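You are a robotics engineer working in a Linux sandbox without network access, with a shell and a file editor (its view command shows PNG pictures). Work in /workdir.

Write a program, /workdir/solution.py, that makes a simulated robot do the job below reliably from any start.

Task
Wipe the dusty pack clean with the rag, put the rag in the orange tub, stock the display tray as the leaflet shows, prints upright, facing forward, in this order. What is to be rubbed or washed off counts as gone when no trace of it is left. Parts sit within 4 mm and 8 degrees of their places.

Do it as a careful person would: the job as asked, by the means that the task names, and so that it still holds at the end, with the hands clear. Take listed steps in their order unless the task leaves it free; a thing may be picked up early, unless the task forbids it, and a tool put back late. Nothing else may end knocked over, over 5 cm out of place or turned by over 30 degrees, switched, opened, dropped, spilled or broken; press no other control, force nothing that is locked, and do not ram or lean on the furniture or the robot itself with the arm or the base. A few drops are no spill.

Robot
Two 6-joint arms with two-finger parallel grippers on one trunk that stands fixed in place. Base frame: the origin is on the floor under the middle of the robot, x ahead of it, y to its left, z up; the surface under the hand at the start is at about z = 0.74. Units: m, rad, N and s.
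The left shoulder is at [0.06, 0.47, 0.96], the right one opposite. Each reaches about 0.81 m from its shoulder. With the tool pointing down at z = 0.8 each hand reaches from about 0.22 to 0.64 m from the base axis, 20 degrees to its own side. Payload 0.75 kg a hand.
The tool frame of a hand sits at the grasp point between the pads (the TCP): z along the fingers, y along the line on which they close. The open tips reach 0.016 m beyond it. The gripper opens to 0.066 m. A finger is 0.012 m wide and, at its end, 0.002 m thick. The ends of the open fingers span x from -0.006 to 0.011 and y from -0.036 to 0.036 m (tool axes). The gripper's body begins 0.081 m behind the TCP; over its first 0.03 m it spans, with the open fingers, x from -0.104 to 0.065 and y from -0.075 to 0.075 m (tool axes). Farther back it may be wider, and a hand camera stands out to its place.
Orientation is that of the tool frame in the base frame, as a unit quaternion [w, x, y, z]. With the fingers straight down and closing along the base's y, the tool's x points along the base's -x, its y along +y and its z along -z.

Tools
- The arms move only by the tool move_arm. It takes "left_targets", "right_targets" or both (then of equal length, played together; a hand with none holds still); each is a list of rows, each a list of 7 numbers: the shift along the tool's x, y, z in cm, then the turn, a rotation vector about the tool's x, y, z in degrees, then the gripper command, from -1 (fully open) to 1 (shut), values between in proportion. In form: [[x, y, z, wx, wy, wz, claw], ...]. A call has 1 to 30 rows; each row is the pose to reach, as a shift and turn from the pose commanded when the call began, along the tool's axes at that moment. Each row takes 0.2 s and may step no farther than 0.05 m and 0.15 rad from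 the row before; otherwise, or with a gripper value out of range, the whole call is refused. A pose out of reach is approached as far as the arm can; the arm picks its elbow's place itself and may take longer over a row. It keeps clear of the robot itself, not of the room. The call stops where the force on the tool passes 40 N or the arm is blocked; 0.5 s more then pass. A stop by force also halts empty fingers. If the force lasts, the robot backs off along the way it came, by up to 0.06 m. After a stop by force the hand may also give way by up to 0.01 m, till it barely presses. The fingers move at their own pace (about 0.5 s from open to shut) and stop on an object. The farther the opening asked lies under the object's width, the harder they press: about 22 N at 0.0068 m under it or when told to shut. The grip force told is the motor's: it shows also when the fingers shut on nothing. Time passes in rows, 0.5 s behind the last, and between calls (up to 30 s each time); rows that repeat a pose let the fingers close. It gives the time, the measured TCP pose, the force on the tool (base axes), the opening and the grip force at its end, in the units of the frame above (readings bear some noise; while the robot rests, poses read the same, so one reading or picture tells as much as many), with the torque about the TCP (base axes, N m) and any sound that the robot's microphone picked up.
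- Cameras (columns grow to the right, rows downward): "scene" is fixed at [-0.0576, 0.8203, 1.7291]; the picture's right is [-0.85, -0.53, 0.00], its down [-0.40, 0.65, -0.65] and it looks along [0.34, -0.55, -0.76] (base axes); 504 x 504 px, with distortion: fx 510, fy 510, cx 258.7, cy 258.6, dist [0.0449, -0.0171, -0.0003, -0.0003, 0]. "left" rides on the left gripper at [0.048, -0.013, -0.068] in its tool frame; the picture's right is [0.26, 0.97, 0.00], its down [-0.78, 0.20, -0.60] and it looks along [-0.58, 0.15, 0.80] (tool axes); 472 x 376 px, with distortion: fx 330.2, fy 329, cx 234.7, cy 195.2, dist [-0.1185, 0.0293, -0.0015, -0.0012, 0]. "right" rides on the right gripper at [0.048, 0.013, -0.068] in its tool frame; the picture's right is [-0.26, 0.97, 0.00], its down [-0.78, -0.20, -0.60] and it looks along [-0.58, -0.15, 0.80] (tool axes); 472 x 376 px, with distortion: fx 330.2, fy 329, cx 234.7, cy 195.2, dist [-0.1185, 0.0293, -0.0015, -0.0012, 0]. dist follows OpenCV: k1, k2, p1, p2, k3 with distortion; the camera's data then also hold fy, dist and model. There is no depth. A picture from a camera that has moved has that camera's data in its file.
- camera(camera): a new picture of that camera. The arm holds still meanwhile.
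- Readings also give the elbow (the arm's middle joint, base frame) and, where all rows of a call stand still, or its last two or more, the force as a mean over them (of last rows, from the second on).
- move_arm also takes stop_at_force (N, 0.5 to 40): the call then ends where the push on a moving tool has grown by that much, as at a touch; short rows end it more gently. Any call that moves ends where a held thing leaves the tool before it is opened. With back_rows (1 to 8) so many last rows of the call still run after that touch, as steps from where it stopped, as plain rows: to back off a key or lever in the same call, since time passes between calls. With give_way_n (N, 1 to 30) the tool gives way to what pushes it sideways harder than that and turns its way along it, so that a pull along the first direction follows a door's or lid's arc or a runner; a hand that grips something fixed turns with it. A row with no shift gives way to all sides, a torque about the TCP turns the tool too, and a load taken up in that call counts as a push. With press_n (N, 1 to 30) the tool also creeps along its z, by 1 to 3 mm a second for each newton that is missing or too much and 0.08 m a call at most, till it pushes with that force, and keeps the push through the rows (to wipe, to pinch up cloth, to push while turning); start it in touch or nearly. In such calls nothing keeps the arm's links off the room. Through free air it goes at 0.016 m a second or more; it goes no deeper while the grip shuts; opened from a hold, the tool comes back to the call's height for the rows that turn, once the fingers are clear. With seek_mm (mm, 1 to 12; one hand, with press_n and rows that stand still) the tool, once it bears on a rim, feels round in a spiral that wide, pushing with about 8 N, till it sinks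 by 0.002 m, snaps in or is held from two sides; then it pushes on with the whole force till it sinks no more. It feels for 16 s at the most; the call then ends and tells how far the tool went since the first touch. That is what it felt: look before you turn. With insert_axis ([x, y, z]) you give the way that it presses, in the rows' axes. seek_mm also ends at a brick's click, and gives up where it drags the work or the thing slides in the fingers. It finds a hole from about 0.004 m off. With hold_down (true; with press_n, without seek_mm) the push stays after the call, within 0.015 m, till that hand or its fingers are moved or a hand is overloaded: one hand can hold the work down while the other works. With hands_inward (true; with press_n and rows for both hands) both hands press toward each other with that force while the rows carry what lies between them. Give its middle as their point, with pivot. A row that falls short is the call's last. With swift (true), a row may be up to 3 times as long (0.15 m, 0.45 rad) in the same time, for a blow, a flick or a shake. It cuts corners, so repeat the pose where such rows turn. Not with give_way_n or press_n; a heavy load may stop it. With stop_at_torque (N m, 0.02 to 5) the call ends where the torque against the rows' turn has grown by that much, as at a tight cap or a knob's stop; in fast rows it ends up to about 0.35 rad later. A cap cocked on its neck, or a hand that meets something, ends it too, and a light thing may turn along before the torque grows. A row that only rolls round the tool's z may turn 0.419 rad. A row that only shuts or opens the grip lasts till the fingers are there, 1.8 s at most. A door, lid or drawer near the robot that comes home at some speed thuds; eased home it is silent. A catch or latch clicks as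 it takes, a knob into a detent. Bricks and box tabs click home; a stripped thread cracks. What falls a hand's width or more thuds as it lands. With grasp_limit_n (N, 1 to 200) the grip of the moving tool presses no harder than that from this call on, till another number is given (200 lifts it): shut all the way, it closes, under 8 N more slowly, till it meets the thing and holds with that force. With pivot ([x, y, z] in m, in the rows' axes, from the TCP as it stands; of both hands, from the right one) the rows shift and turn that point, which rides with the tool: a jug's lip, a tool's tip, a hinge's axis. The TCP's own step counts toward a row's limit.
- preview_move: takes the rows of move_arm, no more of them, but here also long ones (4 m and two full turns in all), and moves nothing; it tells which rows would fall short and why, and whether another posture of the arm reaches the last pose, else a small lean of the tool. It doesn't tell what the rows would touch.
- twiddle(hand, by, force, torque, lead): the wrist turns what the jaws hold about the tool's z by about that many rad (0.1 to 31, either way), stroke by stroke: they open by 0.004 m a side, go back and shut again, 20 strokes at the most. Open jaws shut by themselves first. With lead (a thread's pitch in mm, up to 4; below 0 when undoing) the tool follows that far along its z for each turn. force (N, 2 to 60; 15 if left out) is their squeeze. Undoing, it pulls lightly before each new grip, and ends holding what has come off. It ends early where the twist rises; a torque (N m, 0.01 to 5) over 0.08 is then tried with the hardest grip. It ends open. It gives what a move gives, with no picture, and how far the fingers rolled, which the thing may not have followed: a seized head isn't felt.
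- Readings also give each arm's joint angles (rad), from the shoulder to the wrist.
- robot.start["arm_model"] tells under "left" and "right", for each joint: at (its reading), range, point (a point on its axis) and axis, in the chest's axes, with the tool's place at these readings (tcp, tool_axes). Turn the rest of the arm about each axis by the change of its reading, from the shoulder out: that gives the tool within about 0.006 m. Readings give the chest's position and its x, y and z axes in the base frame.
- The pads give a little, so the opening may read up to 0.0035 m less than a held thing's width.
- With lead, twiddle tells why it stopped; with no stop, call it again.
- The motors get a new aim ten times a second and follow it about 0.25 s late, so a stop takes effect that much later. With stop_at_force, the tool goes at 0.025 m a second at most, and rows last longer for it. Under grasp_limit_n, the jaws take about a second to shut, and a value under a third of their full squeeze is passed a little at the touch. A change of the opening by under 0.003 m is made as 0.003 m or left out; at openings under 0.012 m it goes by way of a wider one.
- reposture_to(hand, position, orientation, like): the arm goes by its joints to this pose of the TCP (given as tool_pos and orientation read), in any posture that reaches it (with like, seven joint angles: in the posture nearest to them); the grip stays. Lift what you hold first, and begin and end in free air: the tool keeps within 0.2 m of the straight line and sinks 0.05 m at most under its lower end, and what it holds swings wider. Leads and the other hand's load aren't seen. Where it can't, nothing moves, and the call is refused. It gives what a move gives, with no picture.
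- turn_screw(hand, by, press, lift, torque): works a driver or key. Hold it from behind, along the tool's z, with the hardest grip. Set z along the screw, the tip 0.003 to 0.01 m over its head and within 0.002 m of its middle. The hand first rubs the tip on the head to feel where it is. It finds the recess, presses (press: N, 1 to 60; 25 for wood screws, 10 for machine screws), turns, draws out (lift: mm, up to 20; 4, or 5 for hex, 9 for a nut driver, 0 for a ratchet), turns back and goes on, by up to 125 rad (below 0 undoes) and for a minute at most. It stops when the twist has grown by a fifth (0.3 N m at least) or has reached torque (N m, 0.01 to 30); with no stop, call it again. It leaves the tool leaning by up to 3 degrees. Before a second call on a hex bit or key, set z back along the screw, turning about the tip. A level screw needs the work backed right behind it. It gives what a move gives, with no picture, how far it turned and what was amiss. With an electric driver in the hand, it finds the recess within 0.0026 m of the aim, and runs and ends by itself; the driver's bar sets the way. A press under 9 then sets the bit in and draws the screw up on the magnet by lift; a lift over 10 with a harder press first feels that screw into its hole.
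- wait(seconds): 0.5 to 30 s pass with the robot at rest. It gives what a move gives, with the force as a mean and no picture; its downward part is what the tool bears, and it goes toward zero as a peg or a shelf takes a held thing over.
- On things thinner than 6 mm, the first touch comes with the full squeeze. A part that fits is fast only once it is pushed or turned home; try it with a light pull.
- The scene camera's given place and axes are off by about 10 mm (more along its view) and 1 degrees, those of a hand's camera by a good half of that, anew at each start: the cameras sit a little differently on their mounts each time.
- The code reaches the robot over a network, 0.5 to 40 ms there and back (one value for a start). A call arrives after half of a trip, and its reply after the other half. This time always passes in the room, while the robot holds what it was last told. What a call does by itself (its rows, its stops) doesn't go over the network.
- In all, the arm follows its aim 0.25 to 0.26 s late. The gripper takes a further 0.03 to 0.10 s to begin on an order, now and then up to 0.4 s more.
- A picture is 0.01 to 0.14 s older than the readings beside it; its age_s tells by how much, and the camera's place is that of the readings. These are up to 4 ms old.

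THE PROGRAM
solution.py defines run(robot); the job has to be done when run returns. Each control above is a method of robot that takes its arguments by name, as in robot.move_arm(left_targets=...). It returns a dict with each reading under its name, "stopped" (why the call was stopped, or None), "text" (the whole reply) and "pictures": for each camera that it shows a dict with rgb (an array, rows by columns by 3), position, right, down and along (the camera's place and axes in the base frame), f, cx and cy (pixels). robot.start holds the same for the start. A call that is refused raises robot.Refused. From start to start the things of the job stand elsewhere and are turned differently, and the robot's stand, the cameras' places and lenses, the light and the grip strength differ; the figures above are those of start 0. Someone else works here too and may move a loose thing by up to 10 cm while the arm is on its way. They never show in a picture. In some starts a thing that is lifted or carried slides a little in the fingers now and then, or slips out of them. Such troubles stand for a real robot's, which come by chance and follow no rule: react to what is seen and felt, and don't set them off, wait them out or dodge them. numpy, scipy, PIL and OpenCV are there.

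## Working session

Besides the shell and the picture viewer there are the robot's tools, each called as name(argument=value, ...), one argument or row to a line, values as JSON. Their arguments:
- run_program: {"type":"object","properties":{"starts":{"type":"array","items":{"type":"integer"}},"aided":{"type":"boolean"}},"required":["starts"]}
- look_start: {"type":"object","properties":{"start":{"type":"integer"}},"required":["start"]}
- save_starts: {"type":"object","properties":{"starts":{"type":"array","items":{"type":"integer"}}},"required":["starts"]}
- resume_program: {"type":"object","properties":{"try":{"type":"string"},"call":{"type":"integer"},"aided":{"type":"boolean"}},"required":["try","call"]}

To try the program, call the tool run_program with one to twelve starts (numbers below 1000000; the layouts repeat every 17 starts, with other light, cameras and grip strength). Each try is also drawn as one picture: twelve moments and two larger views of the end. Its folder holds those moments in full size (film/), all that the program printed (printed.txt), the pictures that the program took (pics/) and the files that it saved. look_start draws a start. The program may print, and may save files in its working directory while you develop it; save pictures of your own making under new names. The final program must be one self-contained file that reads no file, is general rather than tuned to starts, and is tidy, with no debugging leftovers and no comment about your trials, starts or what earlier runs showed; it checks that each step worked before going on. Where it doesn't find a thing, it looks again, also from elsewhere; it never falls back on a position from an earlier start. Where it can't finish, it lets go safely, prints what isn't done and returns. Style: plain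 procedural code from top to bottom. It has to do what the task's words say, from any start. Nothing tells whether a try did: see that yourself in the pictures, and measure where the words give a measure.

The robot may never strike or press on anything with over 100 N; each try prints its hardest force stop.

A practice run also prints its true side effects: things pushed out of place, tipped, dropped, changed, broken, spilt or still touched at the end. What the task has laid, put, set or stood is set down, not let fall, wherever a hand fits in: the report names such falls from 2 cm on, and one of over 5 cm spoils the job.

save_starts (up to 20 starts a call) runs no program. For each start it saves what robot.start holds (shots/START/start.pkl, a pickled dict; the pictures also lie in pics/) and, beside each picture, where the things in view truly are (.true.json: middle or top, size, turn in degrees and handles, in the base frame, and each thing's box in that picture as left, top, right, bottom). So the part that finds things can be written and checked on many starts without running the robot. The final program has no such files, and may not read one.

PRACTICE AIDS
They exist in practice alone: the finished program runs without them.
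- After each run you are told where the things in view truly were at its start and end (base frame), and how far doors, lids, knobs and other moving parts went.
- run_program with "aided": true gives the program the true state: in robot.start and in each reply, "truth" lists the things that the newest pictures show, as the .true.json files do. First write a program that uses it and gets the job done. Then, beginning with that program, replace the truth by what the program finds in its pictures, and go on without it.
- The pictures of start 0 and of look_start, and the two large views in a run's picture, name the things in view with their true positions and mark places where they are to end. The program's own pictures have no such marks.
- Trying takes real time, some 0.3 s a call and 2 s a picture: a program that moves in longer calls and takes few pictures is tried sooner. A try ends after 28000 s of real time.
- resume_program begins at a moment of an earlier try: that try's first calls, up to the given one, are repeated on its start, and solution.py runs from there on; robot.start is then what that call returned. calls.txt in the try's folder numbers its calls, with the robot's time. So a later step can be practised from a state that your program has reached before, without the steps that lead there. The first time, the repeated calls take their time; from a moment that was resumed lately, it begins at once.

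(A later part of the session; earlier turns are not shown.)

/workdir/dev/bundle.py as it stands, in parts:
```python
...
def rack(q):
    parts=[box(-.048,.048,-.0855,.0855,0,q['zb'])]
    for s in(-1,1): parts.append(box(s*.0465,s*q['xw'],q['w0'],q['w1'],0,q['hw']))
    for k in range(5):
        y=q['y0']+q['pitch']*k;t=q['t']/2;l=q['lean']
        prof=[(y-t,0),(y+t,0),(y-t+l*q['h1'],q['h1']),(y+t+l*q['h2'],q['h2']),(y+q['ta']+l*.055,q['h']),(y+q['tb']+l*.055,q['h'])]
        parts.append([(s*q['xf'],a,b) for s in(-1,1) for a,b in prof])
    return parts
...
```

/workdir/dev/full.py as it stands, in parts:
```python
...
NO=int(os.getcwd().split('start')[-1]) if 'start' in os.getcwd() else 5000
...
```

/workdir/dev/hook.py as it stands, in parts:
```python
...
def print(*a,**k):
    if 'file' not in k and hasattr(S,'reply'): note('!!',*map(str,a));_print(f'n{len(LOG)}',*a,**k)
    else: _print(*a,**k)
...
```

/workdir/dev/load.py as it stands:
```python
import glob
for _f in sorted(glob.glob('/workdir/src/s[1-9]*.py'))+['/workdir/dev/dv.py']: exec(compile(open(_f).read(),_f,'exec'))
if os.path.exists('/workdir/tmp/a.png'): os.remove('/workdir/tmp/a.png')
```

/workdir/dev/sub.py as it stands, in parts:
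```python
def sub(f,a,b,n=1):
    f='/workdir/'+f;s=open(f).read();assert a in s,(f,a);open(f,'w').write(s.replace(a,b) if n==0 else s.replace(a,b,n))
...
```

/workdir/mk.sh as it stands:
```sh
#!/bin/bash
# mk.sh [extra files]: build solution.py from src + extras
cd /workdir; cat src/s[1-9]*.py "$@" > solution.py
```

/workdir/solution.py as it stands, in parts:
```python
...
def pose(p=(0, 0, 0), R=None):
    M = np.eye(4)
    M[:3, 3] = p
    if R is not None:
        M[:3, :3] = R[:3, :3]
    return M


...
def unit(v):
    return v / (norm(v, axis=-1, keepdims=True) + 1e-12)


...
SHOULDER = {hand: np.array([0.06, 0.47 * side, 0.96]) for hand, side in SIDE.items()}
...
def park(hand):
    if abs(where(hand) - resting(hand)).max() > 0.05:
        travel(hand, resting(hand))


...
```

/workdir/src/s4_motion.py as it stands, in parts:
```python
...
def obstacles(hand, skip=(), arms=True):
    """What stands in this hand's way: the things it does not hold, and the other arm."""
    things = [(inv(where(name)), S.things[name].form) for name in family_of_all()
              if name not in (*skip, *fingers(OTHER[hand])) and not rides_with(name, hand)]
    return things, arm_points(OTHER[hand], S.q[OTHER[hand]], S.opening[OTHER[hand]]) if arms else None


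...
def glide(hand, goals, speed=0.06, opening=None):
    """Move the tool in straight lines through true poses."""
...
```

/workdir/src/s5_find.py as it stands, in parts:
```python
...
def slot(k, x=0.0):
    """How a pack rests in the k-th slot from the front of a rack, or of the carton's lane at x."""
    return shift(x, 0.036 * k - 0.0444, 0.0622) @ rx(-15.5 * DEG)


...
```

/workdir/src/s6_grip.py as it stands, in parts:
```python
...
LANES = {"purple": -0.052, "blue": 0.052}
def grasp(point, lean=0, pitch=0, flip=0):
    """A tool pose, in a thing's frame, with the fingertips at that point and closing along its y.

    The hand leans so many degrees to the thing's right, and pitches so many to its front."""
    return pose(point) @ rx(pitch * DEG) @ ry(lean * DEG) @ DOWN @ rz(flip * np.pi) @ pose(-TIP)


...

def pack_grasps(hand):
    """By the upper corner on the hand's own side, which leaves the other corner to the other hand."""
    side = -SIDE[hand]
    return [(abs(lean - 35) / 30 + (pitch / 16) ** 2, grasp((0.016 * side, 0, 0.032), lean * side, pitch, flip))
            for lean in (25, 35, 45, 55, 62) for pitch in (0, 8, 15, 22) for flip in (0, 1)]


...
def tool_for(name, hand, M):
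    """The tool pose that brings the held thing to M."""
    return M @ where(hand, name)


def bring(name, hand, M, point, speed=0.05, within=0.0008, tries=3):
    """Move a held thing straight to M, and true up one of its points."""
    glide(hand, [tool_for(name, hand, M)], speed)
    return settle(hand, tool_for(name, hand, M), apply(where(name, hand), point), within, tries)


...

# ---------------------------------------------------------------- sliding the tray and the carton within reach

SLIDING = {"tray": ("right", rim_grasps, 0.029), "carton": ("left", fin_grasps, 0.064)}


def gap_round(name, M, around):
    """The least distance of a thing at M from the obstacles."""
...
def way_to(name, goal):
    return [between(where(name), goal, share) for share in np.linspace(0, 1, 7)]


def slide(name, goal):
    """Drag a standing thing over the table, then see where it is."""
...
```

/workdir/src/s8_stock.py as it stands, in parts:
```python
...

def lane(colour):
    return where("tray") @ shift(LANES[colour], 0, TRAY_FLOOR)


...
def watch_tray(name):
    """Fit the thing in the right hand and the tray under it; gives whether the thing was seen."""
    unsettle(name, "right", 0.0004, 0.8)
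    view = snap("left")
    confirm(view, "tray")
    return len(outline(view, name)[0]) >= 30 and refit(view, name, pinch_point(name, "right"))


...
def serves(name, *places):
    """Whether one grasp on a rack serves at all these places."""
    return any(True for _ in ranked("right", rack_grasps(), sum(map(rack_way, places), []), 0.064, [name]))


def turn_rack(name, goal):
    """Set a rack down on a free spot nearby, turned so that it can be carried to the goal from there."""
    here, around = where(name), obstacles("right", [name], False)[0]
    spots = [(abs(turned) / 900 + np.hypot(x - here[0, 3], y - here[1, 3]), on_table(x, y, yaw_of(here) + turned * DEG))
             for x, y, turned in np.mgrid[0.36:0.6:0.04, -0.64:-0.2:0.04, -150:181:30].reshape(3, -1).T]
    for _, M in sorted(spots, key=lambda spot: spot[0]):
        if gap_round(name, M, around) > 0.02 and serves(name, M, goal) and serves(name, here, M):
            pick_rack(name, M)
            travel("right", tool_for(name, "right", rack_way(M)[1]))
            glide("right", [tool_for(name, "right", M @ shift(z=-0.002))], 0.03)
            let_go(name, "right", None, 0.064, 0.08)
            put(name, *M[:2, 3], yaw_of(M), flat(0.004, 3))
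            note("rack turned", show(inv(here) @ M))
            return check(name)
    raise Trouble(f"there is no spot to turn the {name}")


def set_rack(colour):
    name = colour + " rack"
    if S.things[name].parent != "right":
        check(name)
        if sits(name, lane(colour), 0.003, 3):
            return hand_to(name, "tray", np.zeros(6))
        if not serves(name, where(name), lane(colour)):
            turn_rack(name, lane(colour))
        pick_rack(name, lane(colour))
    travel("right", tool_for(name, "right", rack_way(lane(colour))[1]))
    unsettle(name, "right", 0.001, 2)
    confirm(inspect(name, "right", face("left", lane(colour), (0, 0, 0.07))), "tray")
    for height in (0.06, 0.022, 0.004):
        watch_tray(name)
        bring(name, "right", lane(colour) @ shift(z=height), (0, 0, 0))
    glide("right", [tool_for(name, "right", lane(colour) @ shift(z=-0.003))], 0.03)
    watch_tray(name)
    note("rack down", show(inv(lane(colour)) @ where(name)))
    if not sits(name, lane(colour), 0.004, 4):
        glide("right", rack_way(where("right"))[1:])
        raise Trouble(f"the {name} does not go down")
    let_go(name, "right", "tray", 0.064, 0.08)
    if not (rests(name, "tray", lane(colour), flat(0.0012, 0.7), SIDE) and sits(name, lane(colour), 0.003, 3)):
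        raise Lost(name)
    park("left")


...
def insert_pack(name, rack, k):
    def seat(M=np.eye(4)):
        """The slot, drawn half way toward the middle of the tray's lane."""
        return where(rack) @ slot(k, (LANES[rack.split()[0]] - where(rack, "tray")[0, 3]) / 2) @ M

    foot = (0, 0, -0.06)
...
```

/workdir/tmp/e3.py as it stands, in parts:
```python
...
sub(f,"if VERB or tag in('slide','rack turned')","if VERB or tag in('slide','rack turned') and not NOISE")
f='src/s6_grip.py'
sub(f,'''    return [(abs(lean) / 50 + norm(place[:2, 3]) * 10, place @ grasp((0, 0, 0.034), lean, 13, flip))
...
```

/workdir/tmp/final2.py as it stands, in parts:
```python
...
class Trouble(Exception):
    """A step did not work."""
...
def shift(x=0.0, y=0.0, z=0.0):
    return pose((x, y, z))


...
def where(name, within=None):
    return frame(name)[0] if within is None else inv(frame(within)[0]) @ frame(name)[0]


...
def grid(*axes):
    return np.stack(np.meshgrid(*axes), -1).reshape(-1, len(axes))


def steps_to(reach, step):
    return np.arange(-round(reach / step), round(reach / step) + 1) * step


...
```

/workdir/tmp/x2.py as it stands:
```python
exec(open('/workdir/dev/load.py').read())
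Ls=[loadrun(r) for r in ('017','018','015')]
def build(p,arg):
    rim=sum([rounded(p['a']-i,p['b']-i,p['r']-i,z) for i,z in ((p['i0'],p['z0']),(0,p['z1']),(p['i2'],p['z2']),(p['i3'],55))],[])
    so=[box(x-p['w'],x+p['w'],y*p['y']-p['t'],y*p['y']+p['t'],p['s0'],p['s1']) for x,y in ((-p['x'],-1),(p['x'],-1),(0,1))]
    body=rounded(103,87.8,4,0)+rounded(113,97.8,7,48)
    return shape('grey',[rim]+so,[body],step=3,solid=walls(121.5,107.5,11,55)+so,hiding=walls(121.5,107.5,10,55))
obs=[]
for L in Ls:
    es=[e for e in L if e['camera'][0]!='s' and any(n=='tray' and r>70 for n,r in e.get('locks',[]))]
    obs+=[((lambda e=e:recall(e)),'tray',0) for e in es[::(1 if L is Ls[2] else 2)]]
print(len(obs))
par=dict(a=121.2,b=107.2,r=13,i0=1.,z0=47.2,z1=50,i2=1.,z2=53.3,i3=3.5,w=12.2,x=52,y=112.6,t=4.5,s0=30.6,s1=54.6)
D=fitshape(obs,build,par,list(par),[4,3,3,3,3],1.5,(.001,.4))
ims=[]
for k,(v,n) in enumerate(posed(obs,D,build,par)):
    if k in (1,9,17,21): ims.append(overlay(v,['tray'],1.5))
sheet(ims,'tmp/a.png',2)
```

```bash
cd /workdir && cat src/s5_find.py
```

```text
# ---------------------------------------------------------------- finding the things

ANY_YAW, FACING = np.arange(0, 360, 7.5), np.arange(-135, -44, 3)
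STANDING = {  # the hand that looks, from how far, yaws to try, turns that look alike, outline samples needed
    "tray": ("right", 0.33, ANY_YAW, (0, 90, 180, 270), 100),
    "blue rack": ("right", 0.28, ANY_YAW, (0, 180), 70),
    "purple rack": ("right", 0.28, ANY_YAW, (0, 180), 70),
    "block": ("right", 0.3, FACING, (0,), 25),
    "tub": ("left", 0.28, ANY_YAW[:12], (0,), 60),
    "carton": ("left", 0.33, np.arange(-130, -25, 1.5), (0,), 60),
}
PACKS = [f"pack {k}" for k in range(8)]
CARDS = {"sign": (90, 65, 100, 150), "purple ticket": (-100, 28, 25, 60),  # holder's x, half width, plate's bottom, top
         "blue ticket": (-20, 28, 25, 60)}
INK = {"purple": "purple", "blue": "teal", "sign": "sign"}
TABLE_MIDDLE, TABLE_HALF = (0.52, -0.11), (0.32, 0.6)
SWEEP = {"left": [(0.54, 0.2), (0.35, 0.3), (0.6, 0.42), (0.5, 0.0), (0.32, 0.08)],
         "right": [(0.32, -0.42), (0.45, -0.4), (0.48, -0.12), (0.58, -0.4), (0.45, -0.62), (0.33, -0.2)]}
LIKELY = 0.03
TRAY_FLOOR = 0.003
REVERSED = shift(y=0.0082) @ rz(np.pi)


def slot(k, x=0.0):
    """How a pack rests in the k-th slot from the front of a rack, or of the carton's lane at x."""
    return shift(x, 0.036 * k - 0.0444, 0.0622) @ rx(-15.5 * DEG)


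def holder(name):
    return shift(CARDS[name][0] / 1000, 0, 0.015)


def enter_in_block(name):
    enter(name, "block", holder(name), spread_of(0.0006, (2, 1, 1.5)))
    S.things[name].form = card_shape("sign" if name == "sign" else "cool", *CARDS[name][1:])


def list_things():
    """Enter every thing of the job with its shape, none of them found yet."""
    holders = [box(x - 12, x + 12, -4, 4, 12, 33) for x, *_ in CARDS.values()]
    forms = {"tray": tray_shape(), "tub": tub_shape(), "leaflet": leaflet_shape(),
             "blue rack": shape("blue", rack_parts()), "purple rack": shape("purple", rack_parts()),
             "block": shape(None, [], [box(-120, 120, -30, 30, 0, 12)] + holders),
             "carton": shape(None, [], rack_parts(-50) + rack_parts(50))}
    for name, form in forms.items():
        enter(name, None, on_table(*TABLE_MIDDLE, 0), np.zeros(6), form)
    for k, name in enumerate(PACKS):
        enter(name, "carton", slot(k % 4, 0.05 if k > 3 else -0.05),
              spread_of((0.001, 0.0007, 0.0003), (1, 0.3, 0.5)), pack_shape())
    for name, (_, *size) in CARDS.items():
        S.paint[name] = card_paint(*(("red", "yellow") if name == "sign" else (INK[name.split()[0]], "paper")), *size)
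        enter_in_block(name)
    for name in forms:
        mark(name, False)


def mark(root, known):
    for name, thing in S.things.items():
        if rides_with(name, root):
            thing.known = known


def members(root):
    """The parts of a thing, itself among them, whose outlines can be fitted."""
    return [name for name, thing in S.things.items() if rides_with(name, root) and thing.form and thing.form.outlined]


def held(hand):
    return [name for name in family(hand) if name not in fingers(hand)] + ["rag"] * (hand == "left" and S.rag_held)


def free_hand(hand):
    return OTHER[hand] if held(hand) else hand


def put(name, x, y, yaw, spread):
    """Stand a thing on the table, or a rack on the tray's floor."""
    M = on_table(x, y, yaw)
    in_tray = "rack" in name and (abs((inv(where("tray")) @ M)[:2, 3]) < 0.1).all()
    enter(name, None, M @ shift(z=TRAY_FLOOR * in_tray), spread)
    mark(name, True)


def middle_of(name):
    return np.mean([apply(where(member), S.things[member].form.middle) for member in members(name)], 0)


def seek(view, name, reach, yaws, cell):
    """The score, place and yaw of a standing thing's best match in a view."""
    if name == "carton":
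        return search(view, name, members(name), reach, yaws * DEG, 0.002)[0]
    return search(view, name, members(name)[:1], reach, yaws * DEG, cell)[0]


def guess(view, name, reach, yaws):
    """Move a lost thing to its likeliest place in this view; gives how likely that is."""
    score, x, y, yaw = seek(view, name, reach, yaws, 0.006)
    if score > LIKELY:
        put(name, x, y, yaw, flat(0.03, 10))
        mark(name, False)
    return score


def relock(view, name, reach, degrees):
    """Fit a standing thing that may have shifted and turned by so much."""
    memory, offsets = remember(), steps_to(reach, 0.002 if reach < 0.03 else 0.004)
    turns = [rz(angle) for angle in steps_to(degrees, 1.5 if reach < 0.03 else 3) * DEG]
    for D in best_matches(view, name, members(name), turns, grid(offsets, offsets, [0]), 0.002)[:2]:
        M = where(name) @ D
        put(name, *M[:2, 3], yaw_of(M), flat(0.004, 2))
        loosen(S.things[view.camera].parent or view.camera, spread_of(0.001, 0.2))
        for pack in set(members(name)) & set(PACKS):
            loosen(pack, spread_of((0.001, 0.0004, 0.0004), (0.6, 0.3, 0.4)))
        score = lock_on(view, members(name), STANDING[name][4] / 2, [7, 7, 5, 5, 3, 3, 3])
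        if score:
            return score
        restore(memory)
    return 0


def acquire(view, name, reach=0.15):
    """Seek a thing round its supposed place, and fit each of the poses that look alike."""
    _, _, yaws, alike, least = STANDING[name]
    if name == "tray" and len(members(name)) > 1:
        return relock(view, name, 0.12, 24)
    _, x, y, yaw = seek(view, name, reach, yaws, 0.003)
    memory, fits = remember(), []
    for turned in alike:
        put(name, x, y, yaw + turned * DEG, flat(0.04, 20))
        spans = [5, 5, 4, 4, 3, 3, 3] if name == "carton" else [14, 14, 10, 10, 7, 7, 5, 5, 3, 3, 3]
        fits.append((lock_on(view, members(name), least, spans) * agreement(view, members(name))[1] ** 2, remember()))
        restore(memory)
    score, fitted = max(fits, key=lambda fit: fit[0])
    if score:
        restore(fitted)
    return score


def look(hand, name, turned=0, dip=62, farther=1.0, target=None):
    """Aim a hand's camera at a thing, about along its bearing from the shoulder, and take a picture."""
    target = middle_of(name) if target is None else target
    bearing = np.arctan2(*(target - SHOULDER[hand])[1::-1])
    if name == "carton":
        bearing, dip = 0.7 * wrap(yaw_of(where(name)) + np.pi / 2) + (0.8 if hand == "right" else -0.2), dip - 12
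    distance = STANDING[name][1] * farther if name in STANDING else 0.28 * farther
    for more, steeper, scale in ((0, 0, 1), (0, -14, 1.1), (0, 15, 1), (25, -5, 1.1), (-25, -5, 1.1), (0, 27, 1.2), (0, -22, 1.4)):
        if aim_camera(hand, target, distance * scale, slant(bearing + (turned + more) * DEG, dip + steeper)):
            break
    return snap(hand)


def tell_front(hand, name):
    """A rack looks much the same from behind: look at it from the side until the lean of its fins is plain."""
    off = np.arctan2(*(middle_of(name) - SHOULDER[hand])[1::-1]) - yaw_of(where(name))
    lead = 0
    for turned in sorted((0, 25, -25, 50, -50), key=lambda turned: abs(turned) / 90 - min(abs(np.cos(off + turned * DEG)), 0.8)):
        view = look(hand, name, turned, 55)
        memory, here, fits = remember(), where(name), []
        for M in (here, here @ REVERSED):
            put(name, *M[:2, 3], yaw_of(M), flat(0.004, 2))
            loosen(hand, spread_of(0.001, 0.2))
            adjust(view, [name], [10, 7, 7, 5, 5, 3, 3, 3])
            count, share = agreement(view, [name])
            fits.append((share * min(count / 100, 1), share, remember()))
            restore(memory)
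        lead += (fits[0][1] - fits[1][1]) * min(fits[0][0], fits[1][0])
        _, share, fitted = fits[int(lead < 0)]
        if share > 0.8:
            restore(fitted)
            lead = abs(lead)
        note("front", name, turned, f"{fits[0][1]:.2f} {fits[1][1]:.2f} {lead:.2f}")
        if lead > 0.12:
            return


def find(name):
    """Find a standing thing afresh: where it was last seen, by the scene camera, or by sweeping the table."""
    hand, yaws, before = free_hand(STANDING[name][0]), STANDING[name][2], where(name)
    hints = ["last seen"] * (name in S.home) + ["scene"] * (name not in ("block", "carton")) + SWEEP[hand]
    if where(hand)[2, 3] < TABLE + 0.2:
        park(hand)
    S.floor = TABLE + 0.15
    try:
        for hint in hints:
            mark(name, False)
            if hint != "last seen":
                put(name, *(TABLE_MIDDLE if hint == "scene" else hint), -np.pi / 2, flat(0.1, 30))
                mark(name, False)
                view = snap("scene") if hint == "scene" else look(hand, name, 0, 66, 1.3, np.array([*hint, 0.8]))
                if guess(view, name, TABLE_HALF if hint == "scene" else 0.3, yaws) < LIKELY:
                    continue
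            for turned in (0, -30, 30):
                view = look(hand, name, turned)
                if acquire(view, name):
                    study(view, [name])
                    if "rack" in name:
                        tell_front(hand, name)
                    S.home[name] = where(name) @ inv(before) @ S.home.get(name, before)
                    return
                if guess(view, name, 0.2, yaws) < LIKELY:
                    break
    finally:
        S.floor = TABLE + 0.15 * (not all(S.things[other].known for other in STANDING))
    put(name, *before[:2, 3], yaw_of(before), flat(0.03, 10))
    mark(name, False)
    raise Trouble(f"the {name} is nowhere to be seen")


def study(view, skip=()):
    """Fit all standing things that show; gives the names of those that fit."""
    return [name for name in STANDING if name in skip or (S.things[name].known and S.things[name].parent is None
            and lock_on(view, members(name), STANDING[name][4] / 2))]


def check(name, hand=None, turned=0, dip=62):
    """Look at a standing thing, and find it again if it is no longer where it was."""
    if not members(name):
        return
    view = look(hand or free_hand(STANDING[name][0]), name, turned, dip)
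    if lock_on(view, members(name), STANDING[name][4] / 2) or relock(view, name, 0.016, 7):
        study(view, [name])
    else:
        find(name)


def find_leaflet(view):
    mark("leaflet", guess(view, "leaflet", TABLE_HALF, FACING) > 0.4)


def mount_camera(hand, pictures):
    """Find from the fingers how a hand's camera sits; they alone are dark in all its pictures."""
    view = view_of(hand, {**pictures[-1], "rgb": np.max([picture["rgb"] for picture in pictures], 0)})
    enter(view.camera, hand, S.mount[hand], np.zeros(6))
    shifts = grid(steps_to(0.027, 0.0015), steps_to(0.018, 0.0015), steps_to(0.027, 0.003))
    D = best_matches(view, hand, fingers(hand), [np.eye(4)], shifts, 0.001)[0]
    enter(view.camera, hand, inv(D) @ S.mount[hand], spread_of((0.004, 0.004, 0.008), 0.4))
    adjust(view, fingers(hand), [14, 14, 10, 7, 5, 4, 3, 3])
    return agreement(view, fingers(hand))[1] > 0.9


def calibrate():
    """Learn how the hands' cameras sit."""
    start = S.robot.start
    S.floor = TABLE + 0.15
    find_leaflet(view_of("scene", start["pictures"]["scene"]))
    for hand in SIDE:
        take_control(hand)
    for hand in SIDE:
        pictures = [start["pictures"][hand]]
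        for turned in (25, -25, 50):
            travel(hand, resting(hand) @ rz(turned * DEG))
            pictures.append(snap(hand).picture)
            if mount_camera(hand, pictures):
                break


def align_arms():
    """Let the left camera see the tray too, until three views in a row agree with the right arm's reckoning."""
    standpoints = [(0, 55), (-35, 48), (30, 48)]
    for first in range(3):
        park("right")
        memory = remember()
        for turned, dip in standpoints[first:] + standpoints[:first]:
            view = look("left", "tray", turned, dip)
            if not lock_on(view, ["tray"], 80) or agreement(view, ["tray"])[1] < 0.75:
                break
            study(view, ["tray"])
        else:
            return
        note("not aligned", first, turned)
        park("left")
        restore(memory)
        find("tray")
    raise Trouble("the two arms do not agree on the tray's place")


def survey():
    """Learn where everything stands, and by that how the joints are off."""
    for name in [name for name in STANDING if not S.things[name].known]:
        if name == "tub":
            align_arms()
        find(name)
        check(name, turned=30, dip=52)
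    park("left")
    view = snap("scene")
    if study(view):
        find_leaflet(view)
    S.home = {name: where(name) for name in STANDING}
```

```bash
cd /workdir && cat dev/sub.py; cat src/s7_wipe.py; cat dev/x2.py
```

```text
def sub(f,a,b,n=1):
    f='/workdir/'+f;s=open(f).read();assert a in s,(f,a);open(f,'w').write(s.replace(a,b) if n==0 else s.replace(a,b,n))
def block(f,start,end,new):
    f='/workdir/'+f;s=open(f).read();a=s.index(start);b=s.index(end,a+1) if end else len(s);open(f,'w').write(s[:a]+new+s[b:])


# ---------------------------------------------------------------- the rag

DUSTY = "pack 4"
CLEAN = 0.26  # the most that clean crackers vary in log brightness


def green_patch(view, height=0.012):
    """The points at that height over the table that the rag covers in this view, and whether all of it shows."""
    X = np.stack([*np.mgrid[0.15:0.85:0.003, -0.3:0.62:0.003], np.full((234, 307), TABLE + height)], -1)
    uv = pixels(view, apply(inv(where(view.camera)), X))
    blind = ~in_picture(view, uv, 2) | (sample(view.colours["black"], uv) > 0.8)
    green = (sample(view.colours["green"], uv) > 0.5) & ~blind
    count, labels = cv2.connectedComponents(cv2.morphologyEx(np.uint8(green), cv2.MORPH_CLOSE, np.ones((5, 5))))
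    sizes = [(labels == k).sum() * 0.003 ** 2 for k in range(count)]
    fitting = [k for k in range(1, count) if 0.001 < sizes[k] < 0.03]
    if not fitting:
        return None, False
    patch = labels == max(fitting, key=sizes.__getitem__)
    return X[patch], (blind & (cv2.dilate(np.uint8(patch), np.ones((5, 5))) > 0)).sum() < 12


def find_rag():
    """Gives the rag's middle and the bearing of its long side."""
    for hand in SIDE:
        park(hand)
    for hint in ["scene", *SWEEP["left"]]:
        points = green_patch(snap("scene"))[0] if hint == "scene" else np.array([[*hint, TABLE]])
        for farther in (1.0, 1.15, 1.4):
            if points is not None:
                points, whole = green_patch(look("left", "rag", 0, 80, farther, points.mean(0)))
                if whole or (points is not None and farther > 1.3):
                    long_side = np.linalg.eigh(np.cov(points[:, :2].T))[1][:, -1]
                    return points.mean(0), np.arctan2(long_side[1], long_side[0])
    raise Trouble("the rag is nowhere to be seen")


def take_rag():
    middle, bearing = find_rag()
    turns = (0, 180, 20, -20, 160, 200, 45, -45, 135, 225, 90, 270)
    grasps = [(2 * abs(np.sin(turned * DEG)), rz(turned * DEG) @ grasp((0, 0, 0.004))) for turned in turns]
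    spot = on_table(*middle[:2], bearing - np.pi / 2)
    M = spot @ choose("left", "rag", grasps, [spot @ shift(z=0.012), spot @ shift(z=0.16)], 0.05)
    travel("left", shift(z=0.07) @ M, 0.05)
    for height in (0.03, 0.012):
        points = green_patch(snap("left"))[0]
        if points is None or (norm(points[:, :2] - middle[:2], axis=1) < 0.02).sum() < 50:
            raise Trouble("the rag has been moved")
        glide("left", [shift(z=height) @ M])
    settle("left", shift(z=0.012) @ M, within=0.002, tries=2)
    glide("left", [M], 0.03)
    pinch("left", 200)
    S.rag_held = True
    glide("left", [shift(z=0.17) @ M])
    note("rag lifted")
    if S.opening["left"] < 0.001:
        raise Dropped("left")


def watch_dust():
    """Station the right camera where it sees the dusty pack past the wiping hand."""
    M = where(DUSTY)
    for aside, dip, distance in ((60, 26, 0.32), (65, 20, 0.34), (70, 25, 0.36)):
        if aim_camera("right", apply(M, (0, 0, 0.02)), distance, slant(yaw_of(M) + (90 + aside) * DEG, dip)):
            return
    raise Trouble("the dusty pack cannot be watched")


def see_dust():
    """How blotchy the crackers above the dusty pack's band look, as the spread of their log brightness."""
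    loosen("carton", flat(0.003, 1.2))
    view = snap("right")
    confirm(view, "carton", 0.028, 12)
    z, x = np.mgrid[0.036:0:-0.0005, -0.033:0.033:0.0005]
    face = sample(view.rgb, pixels(view, apply(where(DUSTY, view.camera), np.stack([x, np.full(x.shape, -0.007), z], -1))))
    logs = np.log(cv2.GaussianBlur(face.mean(2), (0, 0), 2) + 10)[(z > 0.0115 + 0.121 * x) & (np.hypot(x, z) < 0.03)]
    return np.percentile(logs, 85) - np.percentile(logs, 30)


def rubbing(x, z, gap):
    """The tool pose with the fingertips that far off a spot of the pack's bulging front."""
    sunk = 0.25 * max(abs(x) - 0.02, 0) + 0.25 * max(z - 0.03, 0)
    return grasp((x, sunk - 0.009 - gap, z), 0, 65)


def strokes(across):
    xs, zs = np.linspace(-0.03, 0.03, 7), np.linspace(0.042, -0.005, 6)
    if across:
        return [(x, z) for k, z in enumerate(zs) for x in xs[::(-1) ** k * 2]]
    return [(x, z) for k, x in enumerate(xs) for z in zs[[0, 2, 5]][::(-1) ** k]]


def wipe():
    """Rub in turn across and down, until the pack has looked clean after three passes in a row.

    The loose carton limits the pressure: while dust shows, the rag keeps it giving way all through a pass."""
    if not S.rag_held:
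        take_rag()
        S.gaps = (0.015, 0.012)
    aside = rubbing(-0.03, 0.04, 0.06)
    travel("left", shift(z=0.1) @ where(DUSTY) @ aside)
    watch_dust()
    see_dust()
    for passes in range(10):
        stood, spots = where(DUSTY), strokes(passes % 2 == 0)
        glide("left", [stood @ aside], 0.1)
        if not passes:
            settle("left", stood @ aside, TIP, 0.0015, 2)
        gaps = np.linspace(*S.gaps, len(spots))
        glide("left", [stood @ rubbing(*spot, gap) for spot, gap in zip(spots, gaps)] + [stood @ aside])
        glide("left", [shift(z=0.1) @ stood @ aside], 0.15)
        dust = see_dust()
        S.clean_passes = S.clean_passes + 1 if dust < CLEAN else 0
        touch = gaps[-1] + max((inv(stood) @ where(DUSTY))[1, 3], 0)
        note("wiped", gaps[0], gaps[-1], f"{dust:.2f}", touch - gaps[-1])
        if S.clean_passes >= 3:
            return
        S.gaps = np.maximum(touch - np.array((0.002, 0.003) if S.clean_passes else (0.002, 0.012)), 0.002)
    print("The wiping shows no clear end in the pictures.")


def rag_in_tub():
    view = look("left", "tub", 0, 85)
    confirm(view, "tub")
    points = green_patch(view, 0.03)[0]
    share = 0 if points is None else (abs(apply(inv(where("tub")), points)[:, :2]).max(1) < 0.08).mean()
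    note("rag in tub", str(share))
    return share > 0.97


def put_rag_away():
    """Lay the rag into the tub, drawing it along the diagonal so that it does not heap up against a wall."""
    if not S.rag_held:
        if rag_in_tub():
            return
        take_rag()
    view = snap("scene")
    if not lock_on(view, ["tub"], 30):
        acquire(view, "tub")
    spots = [where("tub") @ shift(along, along, z) for along, z in ((-0.015, 0.17), (-0.015, 0.09), (0.02, 0.022))]
    turns = [rz(k * np.pi / 4) @ grasp((0, 0, 0)) for k in range(8)]
    G = choose("left", "rag", [(norm(turn_of(inv(where("left")) @ spots[0] @ G)), G) for G in turns], spots, 0.04)
    travel("left", spots[0] @ G)
    glide("left", [spot @ G for spot in spots[1:]])
    set_grip("left", 0.04)
    S.rag_held = False
    glide("left", [shift(z=0.13) @ spots[-1] @ G], 0.1)
    if not rag_in_tub():
        raise Trouble("the rag is not in the tub")

# dev experiment: open the fingers early in some lifts, and let the program recover
import random
random.seed(NO)
LEFT=[None];DONE=set()
_seize=seize
def seize(name,hand,G,deg):
    first=S.things[name].parent not in SIDE and name not in DONE
    _seize(name,hand,G,deg)
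    if first and random.random()<(.5 if name in PACKS else .9 if name in CARDS else .4): LEFT[0]=random.randint(4,10);DONE.add(name)
_follow=follow
def follow(hand,path,opening=None):
    if LEFT[0] is not None and held(hand):
        n=min(LEFT[0],len(path));LEFT[0]=None
        _follow(hand,path[:n],opening);note('release',held(hand)[0],n)
        try: set_grip(hand,S.wide[hand])
        except Trouble: pass
        raise Dropped(hand)
    _follow(hand,path,opening)
```

```bash
cd /workdir && cp -r src tmp/src_038 && python - <<'E'
exec(open('dev/sub.py').read())
sub('src/s6_grip.py','''def pack_grasps(hand):''','''def dragging_grasps():
    """Across any two neighbouring fins of a rack, for where it is too far off to be carried."""
    return [(abs(lean) / 100 + ((pitch + 6) / 15) ** 2, grasp((lean / 3000, y, 0.039), lean, pitch, flip))
            for y in (-0.052, -0.016, 0.02, 0.056) for lean in range(-60, 61, 10)
            for pitch in (20, 12, 4, -4, -14, -24) for flip in (0, 1)]


def pack_grasps(hand):''')
sub('src/s6_grip.py','''# ---------------------------------------------------------------- sliding the tray and the carton within reach

SLIDING = {"tray": ("right", rim_grasps, 0.029), "carton": ("left", fin_grasps, 0.064)}
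''','''# ---------------------------------------------------------------- sliding things within reach

SLIDING = {"tray": ("right", rim_grasps, 0.029), "carton": ("left", fin_grasps, 0.064),
           "purple rack": ("right", dragging_grasps, 0.064), "blue rack": ("right", dragging_grasps, 0.064)}
''')
sub('src/s8_stock.py','''def turn_rack(name, goal):''','''def drag_rack(name):
    """Drag a rack toward the robot until it is well within the reach of a grasp that carries it."""
    here, around = where(name), obstacles("right", [name], False)[0]
    for dx, dy in sorted(grid(np.arange(-0.16, 0.001, 0.02), steps_to(0.09, 0.03)), key=norm):
        M = shift(dx, dy) @ here
        if all(gap_round(name, step, around) > 0.008 for step in way_to(name, M)[:1:-1]) and serves(name, M, shift(0.02) @ M):
            return slide(name, M)
    raise Trouble(f"there is no room to drag the {name}")


def turn_rack(name, goal):''')
sub('src/s8_stock.py','''        if not serves(name, where(name), lane(colour)):
''','''        if not serves(name, where(name)):
            drag_rack(name)
        if not serves(name, where(name), lane(colour)):
''')
sub('src/s8_stock.py','''    for height in (0.06, 0.022, 0.004):
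        watch_tray(name)
        bring(name, "right", lane(colour) @ shift(z=height), (0, 0, 0))
    glide("right", [tool_for(name, "right", lane(colour) @ shift(z=-0.003))], 0.03)
''','''    for height in (0.06, 0.022, 0.004):
        watch_tray(name)
        bring(name, "right", lane(colour) @ shift(DRIFT, 0, height), (0, 0, 0))
    glide("right", [tool_for(name, "right", lane(colour) @ shift(DRIFT, 0, -0.003))], 0.03)
''')
sub('src/s8_stock.py','''def lane(colour):''','''DRIFT = 0.0006  # how far a thing shifts away from the right hand as it is set down


def lane(colour):''')
sub('src/s8_stock.py','''        """The slot, drawn half way toward the middle of the tray's lane."""
        return where(rack) @ slot(k, (LANES[rack.split()[0]] - where(rack, "tray")[0, 3]) / 2) @ M
''','''        """The slot, drawn half way toward the middle of the tray's lane, and off the rear fin so as not to shove it."""
        return where(rack) @ shift(DRIFT, -0.0013) @ slot(k, (LANES[rack.split()[0]] - where(rack, "tray")[0, 3]) / 2) @ M
''')
E
export OMP_NUM_THREADS=1 NOISE=1; (timeout 560 python dev/dry.py "[109,113]" > tmp/n0.txt 2>&1 &) ; timeout 560 python dev/dry.py "[118,151]" > tmp/n1.txt 2>&1; sleep 15; cat tmp/n0.txt tmp/n1.txt | cut -c1-250
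```

```text
== 109 sim 962s cpu 29 worst [(-8, 'l', "slide<bring_within_reach<[('pack 0', -8)]"), (-8, 'l', "slide<put_back<[('pack 0', -8)]"), (3, 'r', 'insert_pack<stock_pack')]
   moved purple rack [ 0.7  -0.54]
== 113 sim 1037s cpu 32 worst [(-9, 'l', "slide<put_back<[('pack 0', -9)]"), (-8, 'l', "slide<bring_within_reach<[('pack 0', -8)]"), (-8, 'r', "slide<put_back<[('pack 0', -8)]")]
   moved blue rack [ 0.74 -0.21]
== 118 sim 1018s cpu 28 worst [(-9, 'r', "slide<put_back<[('pack 0', -9), ('pack 3', -8)]"), (-5, 'l', "slide<bring_within_reach<[('pack 0', -5)]"), (-1, 'l', "slide<put_back<[('pack 0', -1)]")]
   moved blue rack [ 0.65 -0.19]
== 151 sim 1015s cpu 31 worst [(-4, 'r', "slide<put_back<[('pack 0', -4)]"), (-3, 'l', "close_on<pick_pack<[('pack 3', -3)]"), (-3, 'l', "slide<put_back<[('pack 0', -3)]")]
   moved purple rack [ 0.75 -0.47]
```

```bash
cd /workdir && cat > dev/x3.py <<'E'

# dev experiment: push a rack out of carrying reach first
_draw=draw_tray_near
PUSHED=[]
def draw_tray_near():
    _draw()
    if PUSHED: return
    PUSHED.append(1)
    for name in (('purple rack','blue rack') if NO%2 else ('blue rack','purple rack')):
        here=where(name);around=obstacles('right',[name],False)[0];u=unit((here[:3,3]-SHOULDER['right'])*(1,1,0))
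        for d in np.arange(.02,.2,.01):
            M=pose(d*u)@here
            if not serves(name,pose(-.015*u)@M): break
        else: continue
        if not all(gap_round(name,s,around)>.01 for s in way_to(name,M)[:1:-1]): continue
        try: slide(name,M);print('pushed',name,round(d,2),'serves',serves(name,where(name)));park('right');return
        except Trouble as t: print('no push',t)
E
./mk.sh dev/dv.py dev/hook.py dev/full.py dev/x3.py && python -m py_compile solution.py
```

```text
(no output)
```

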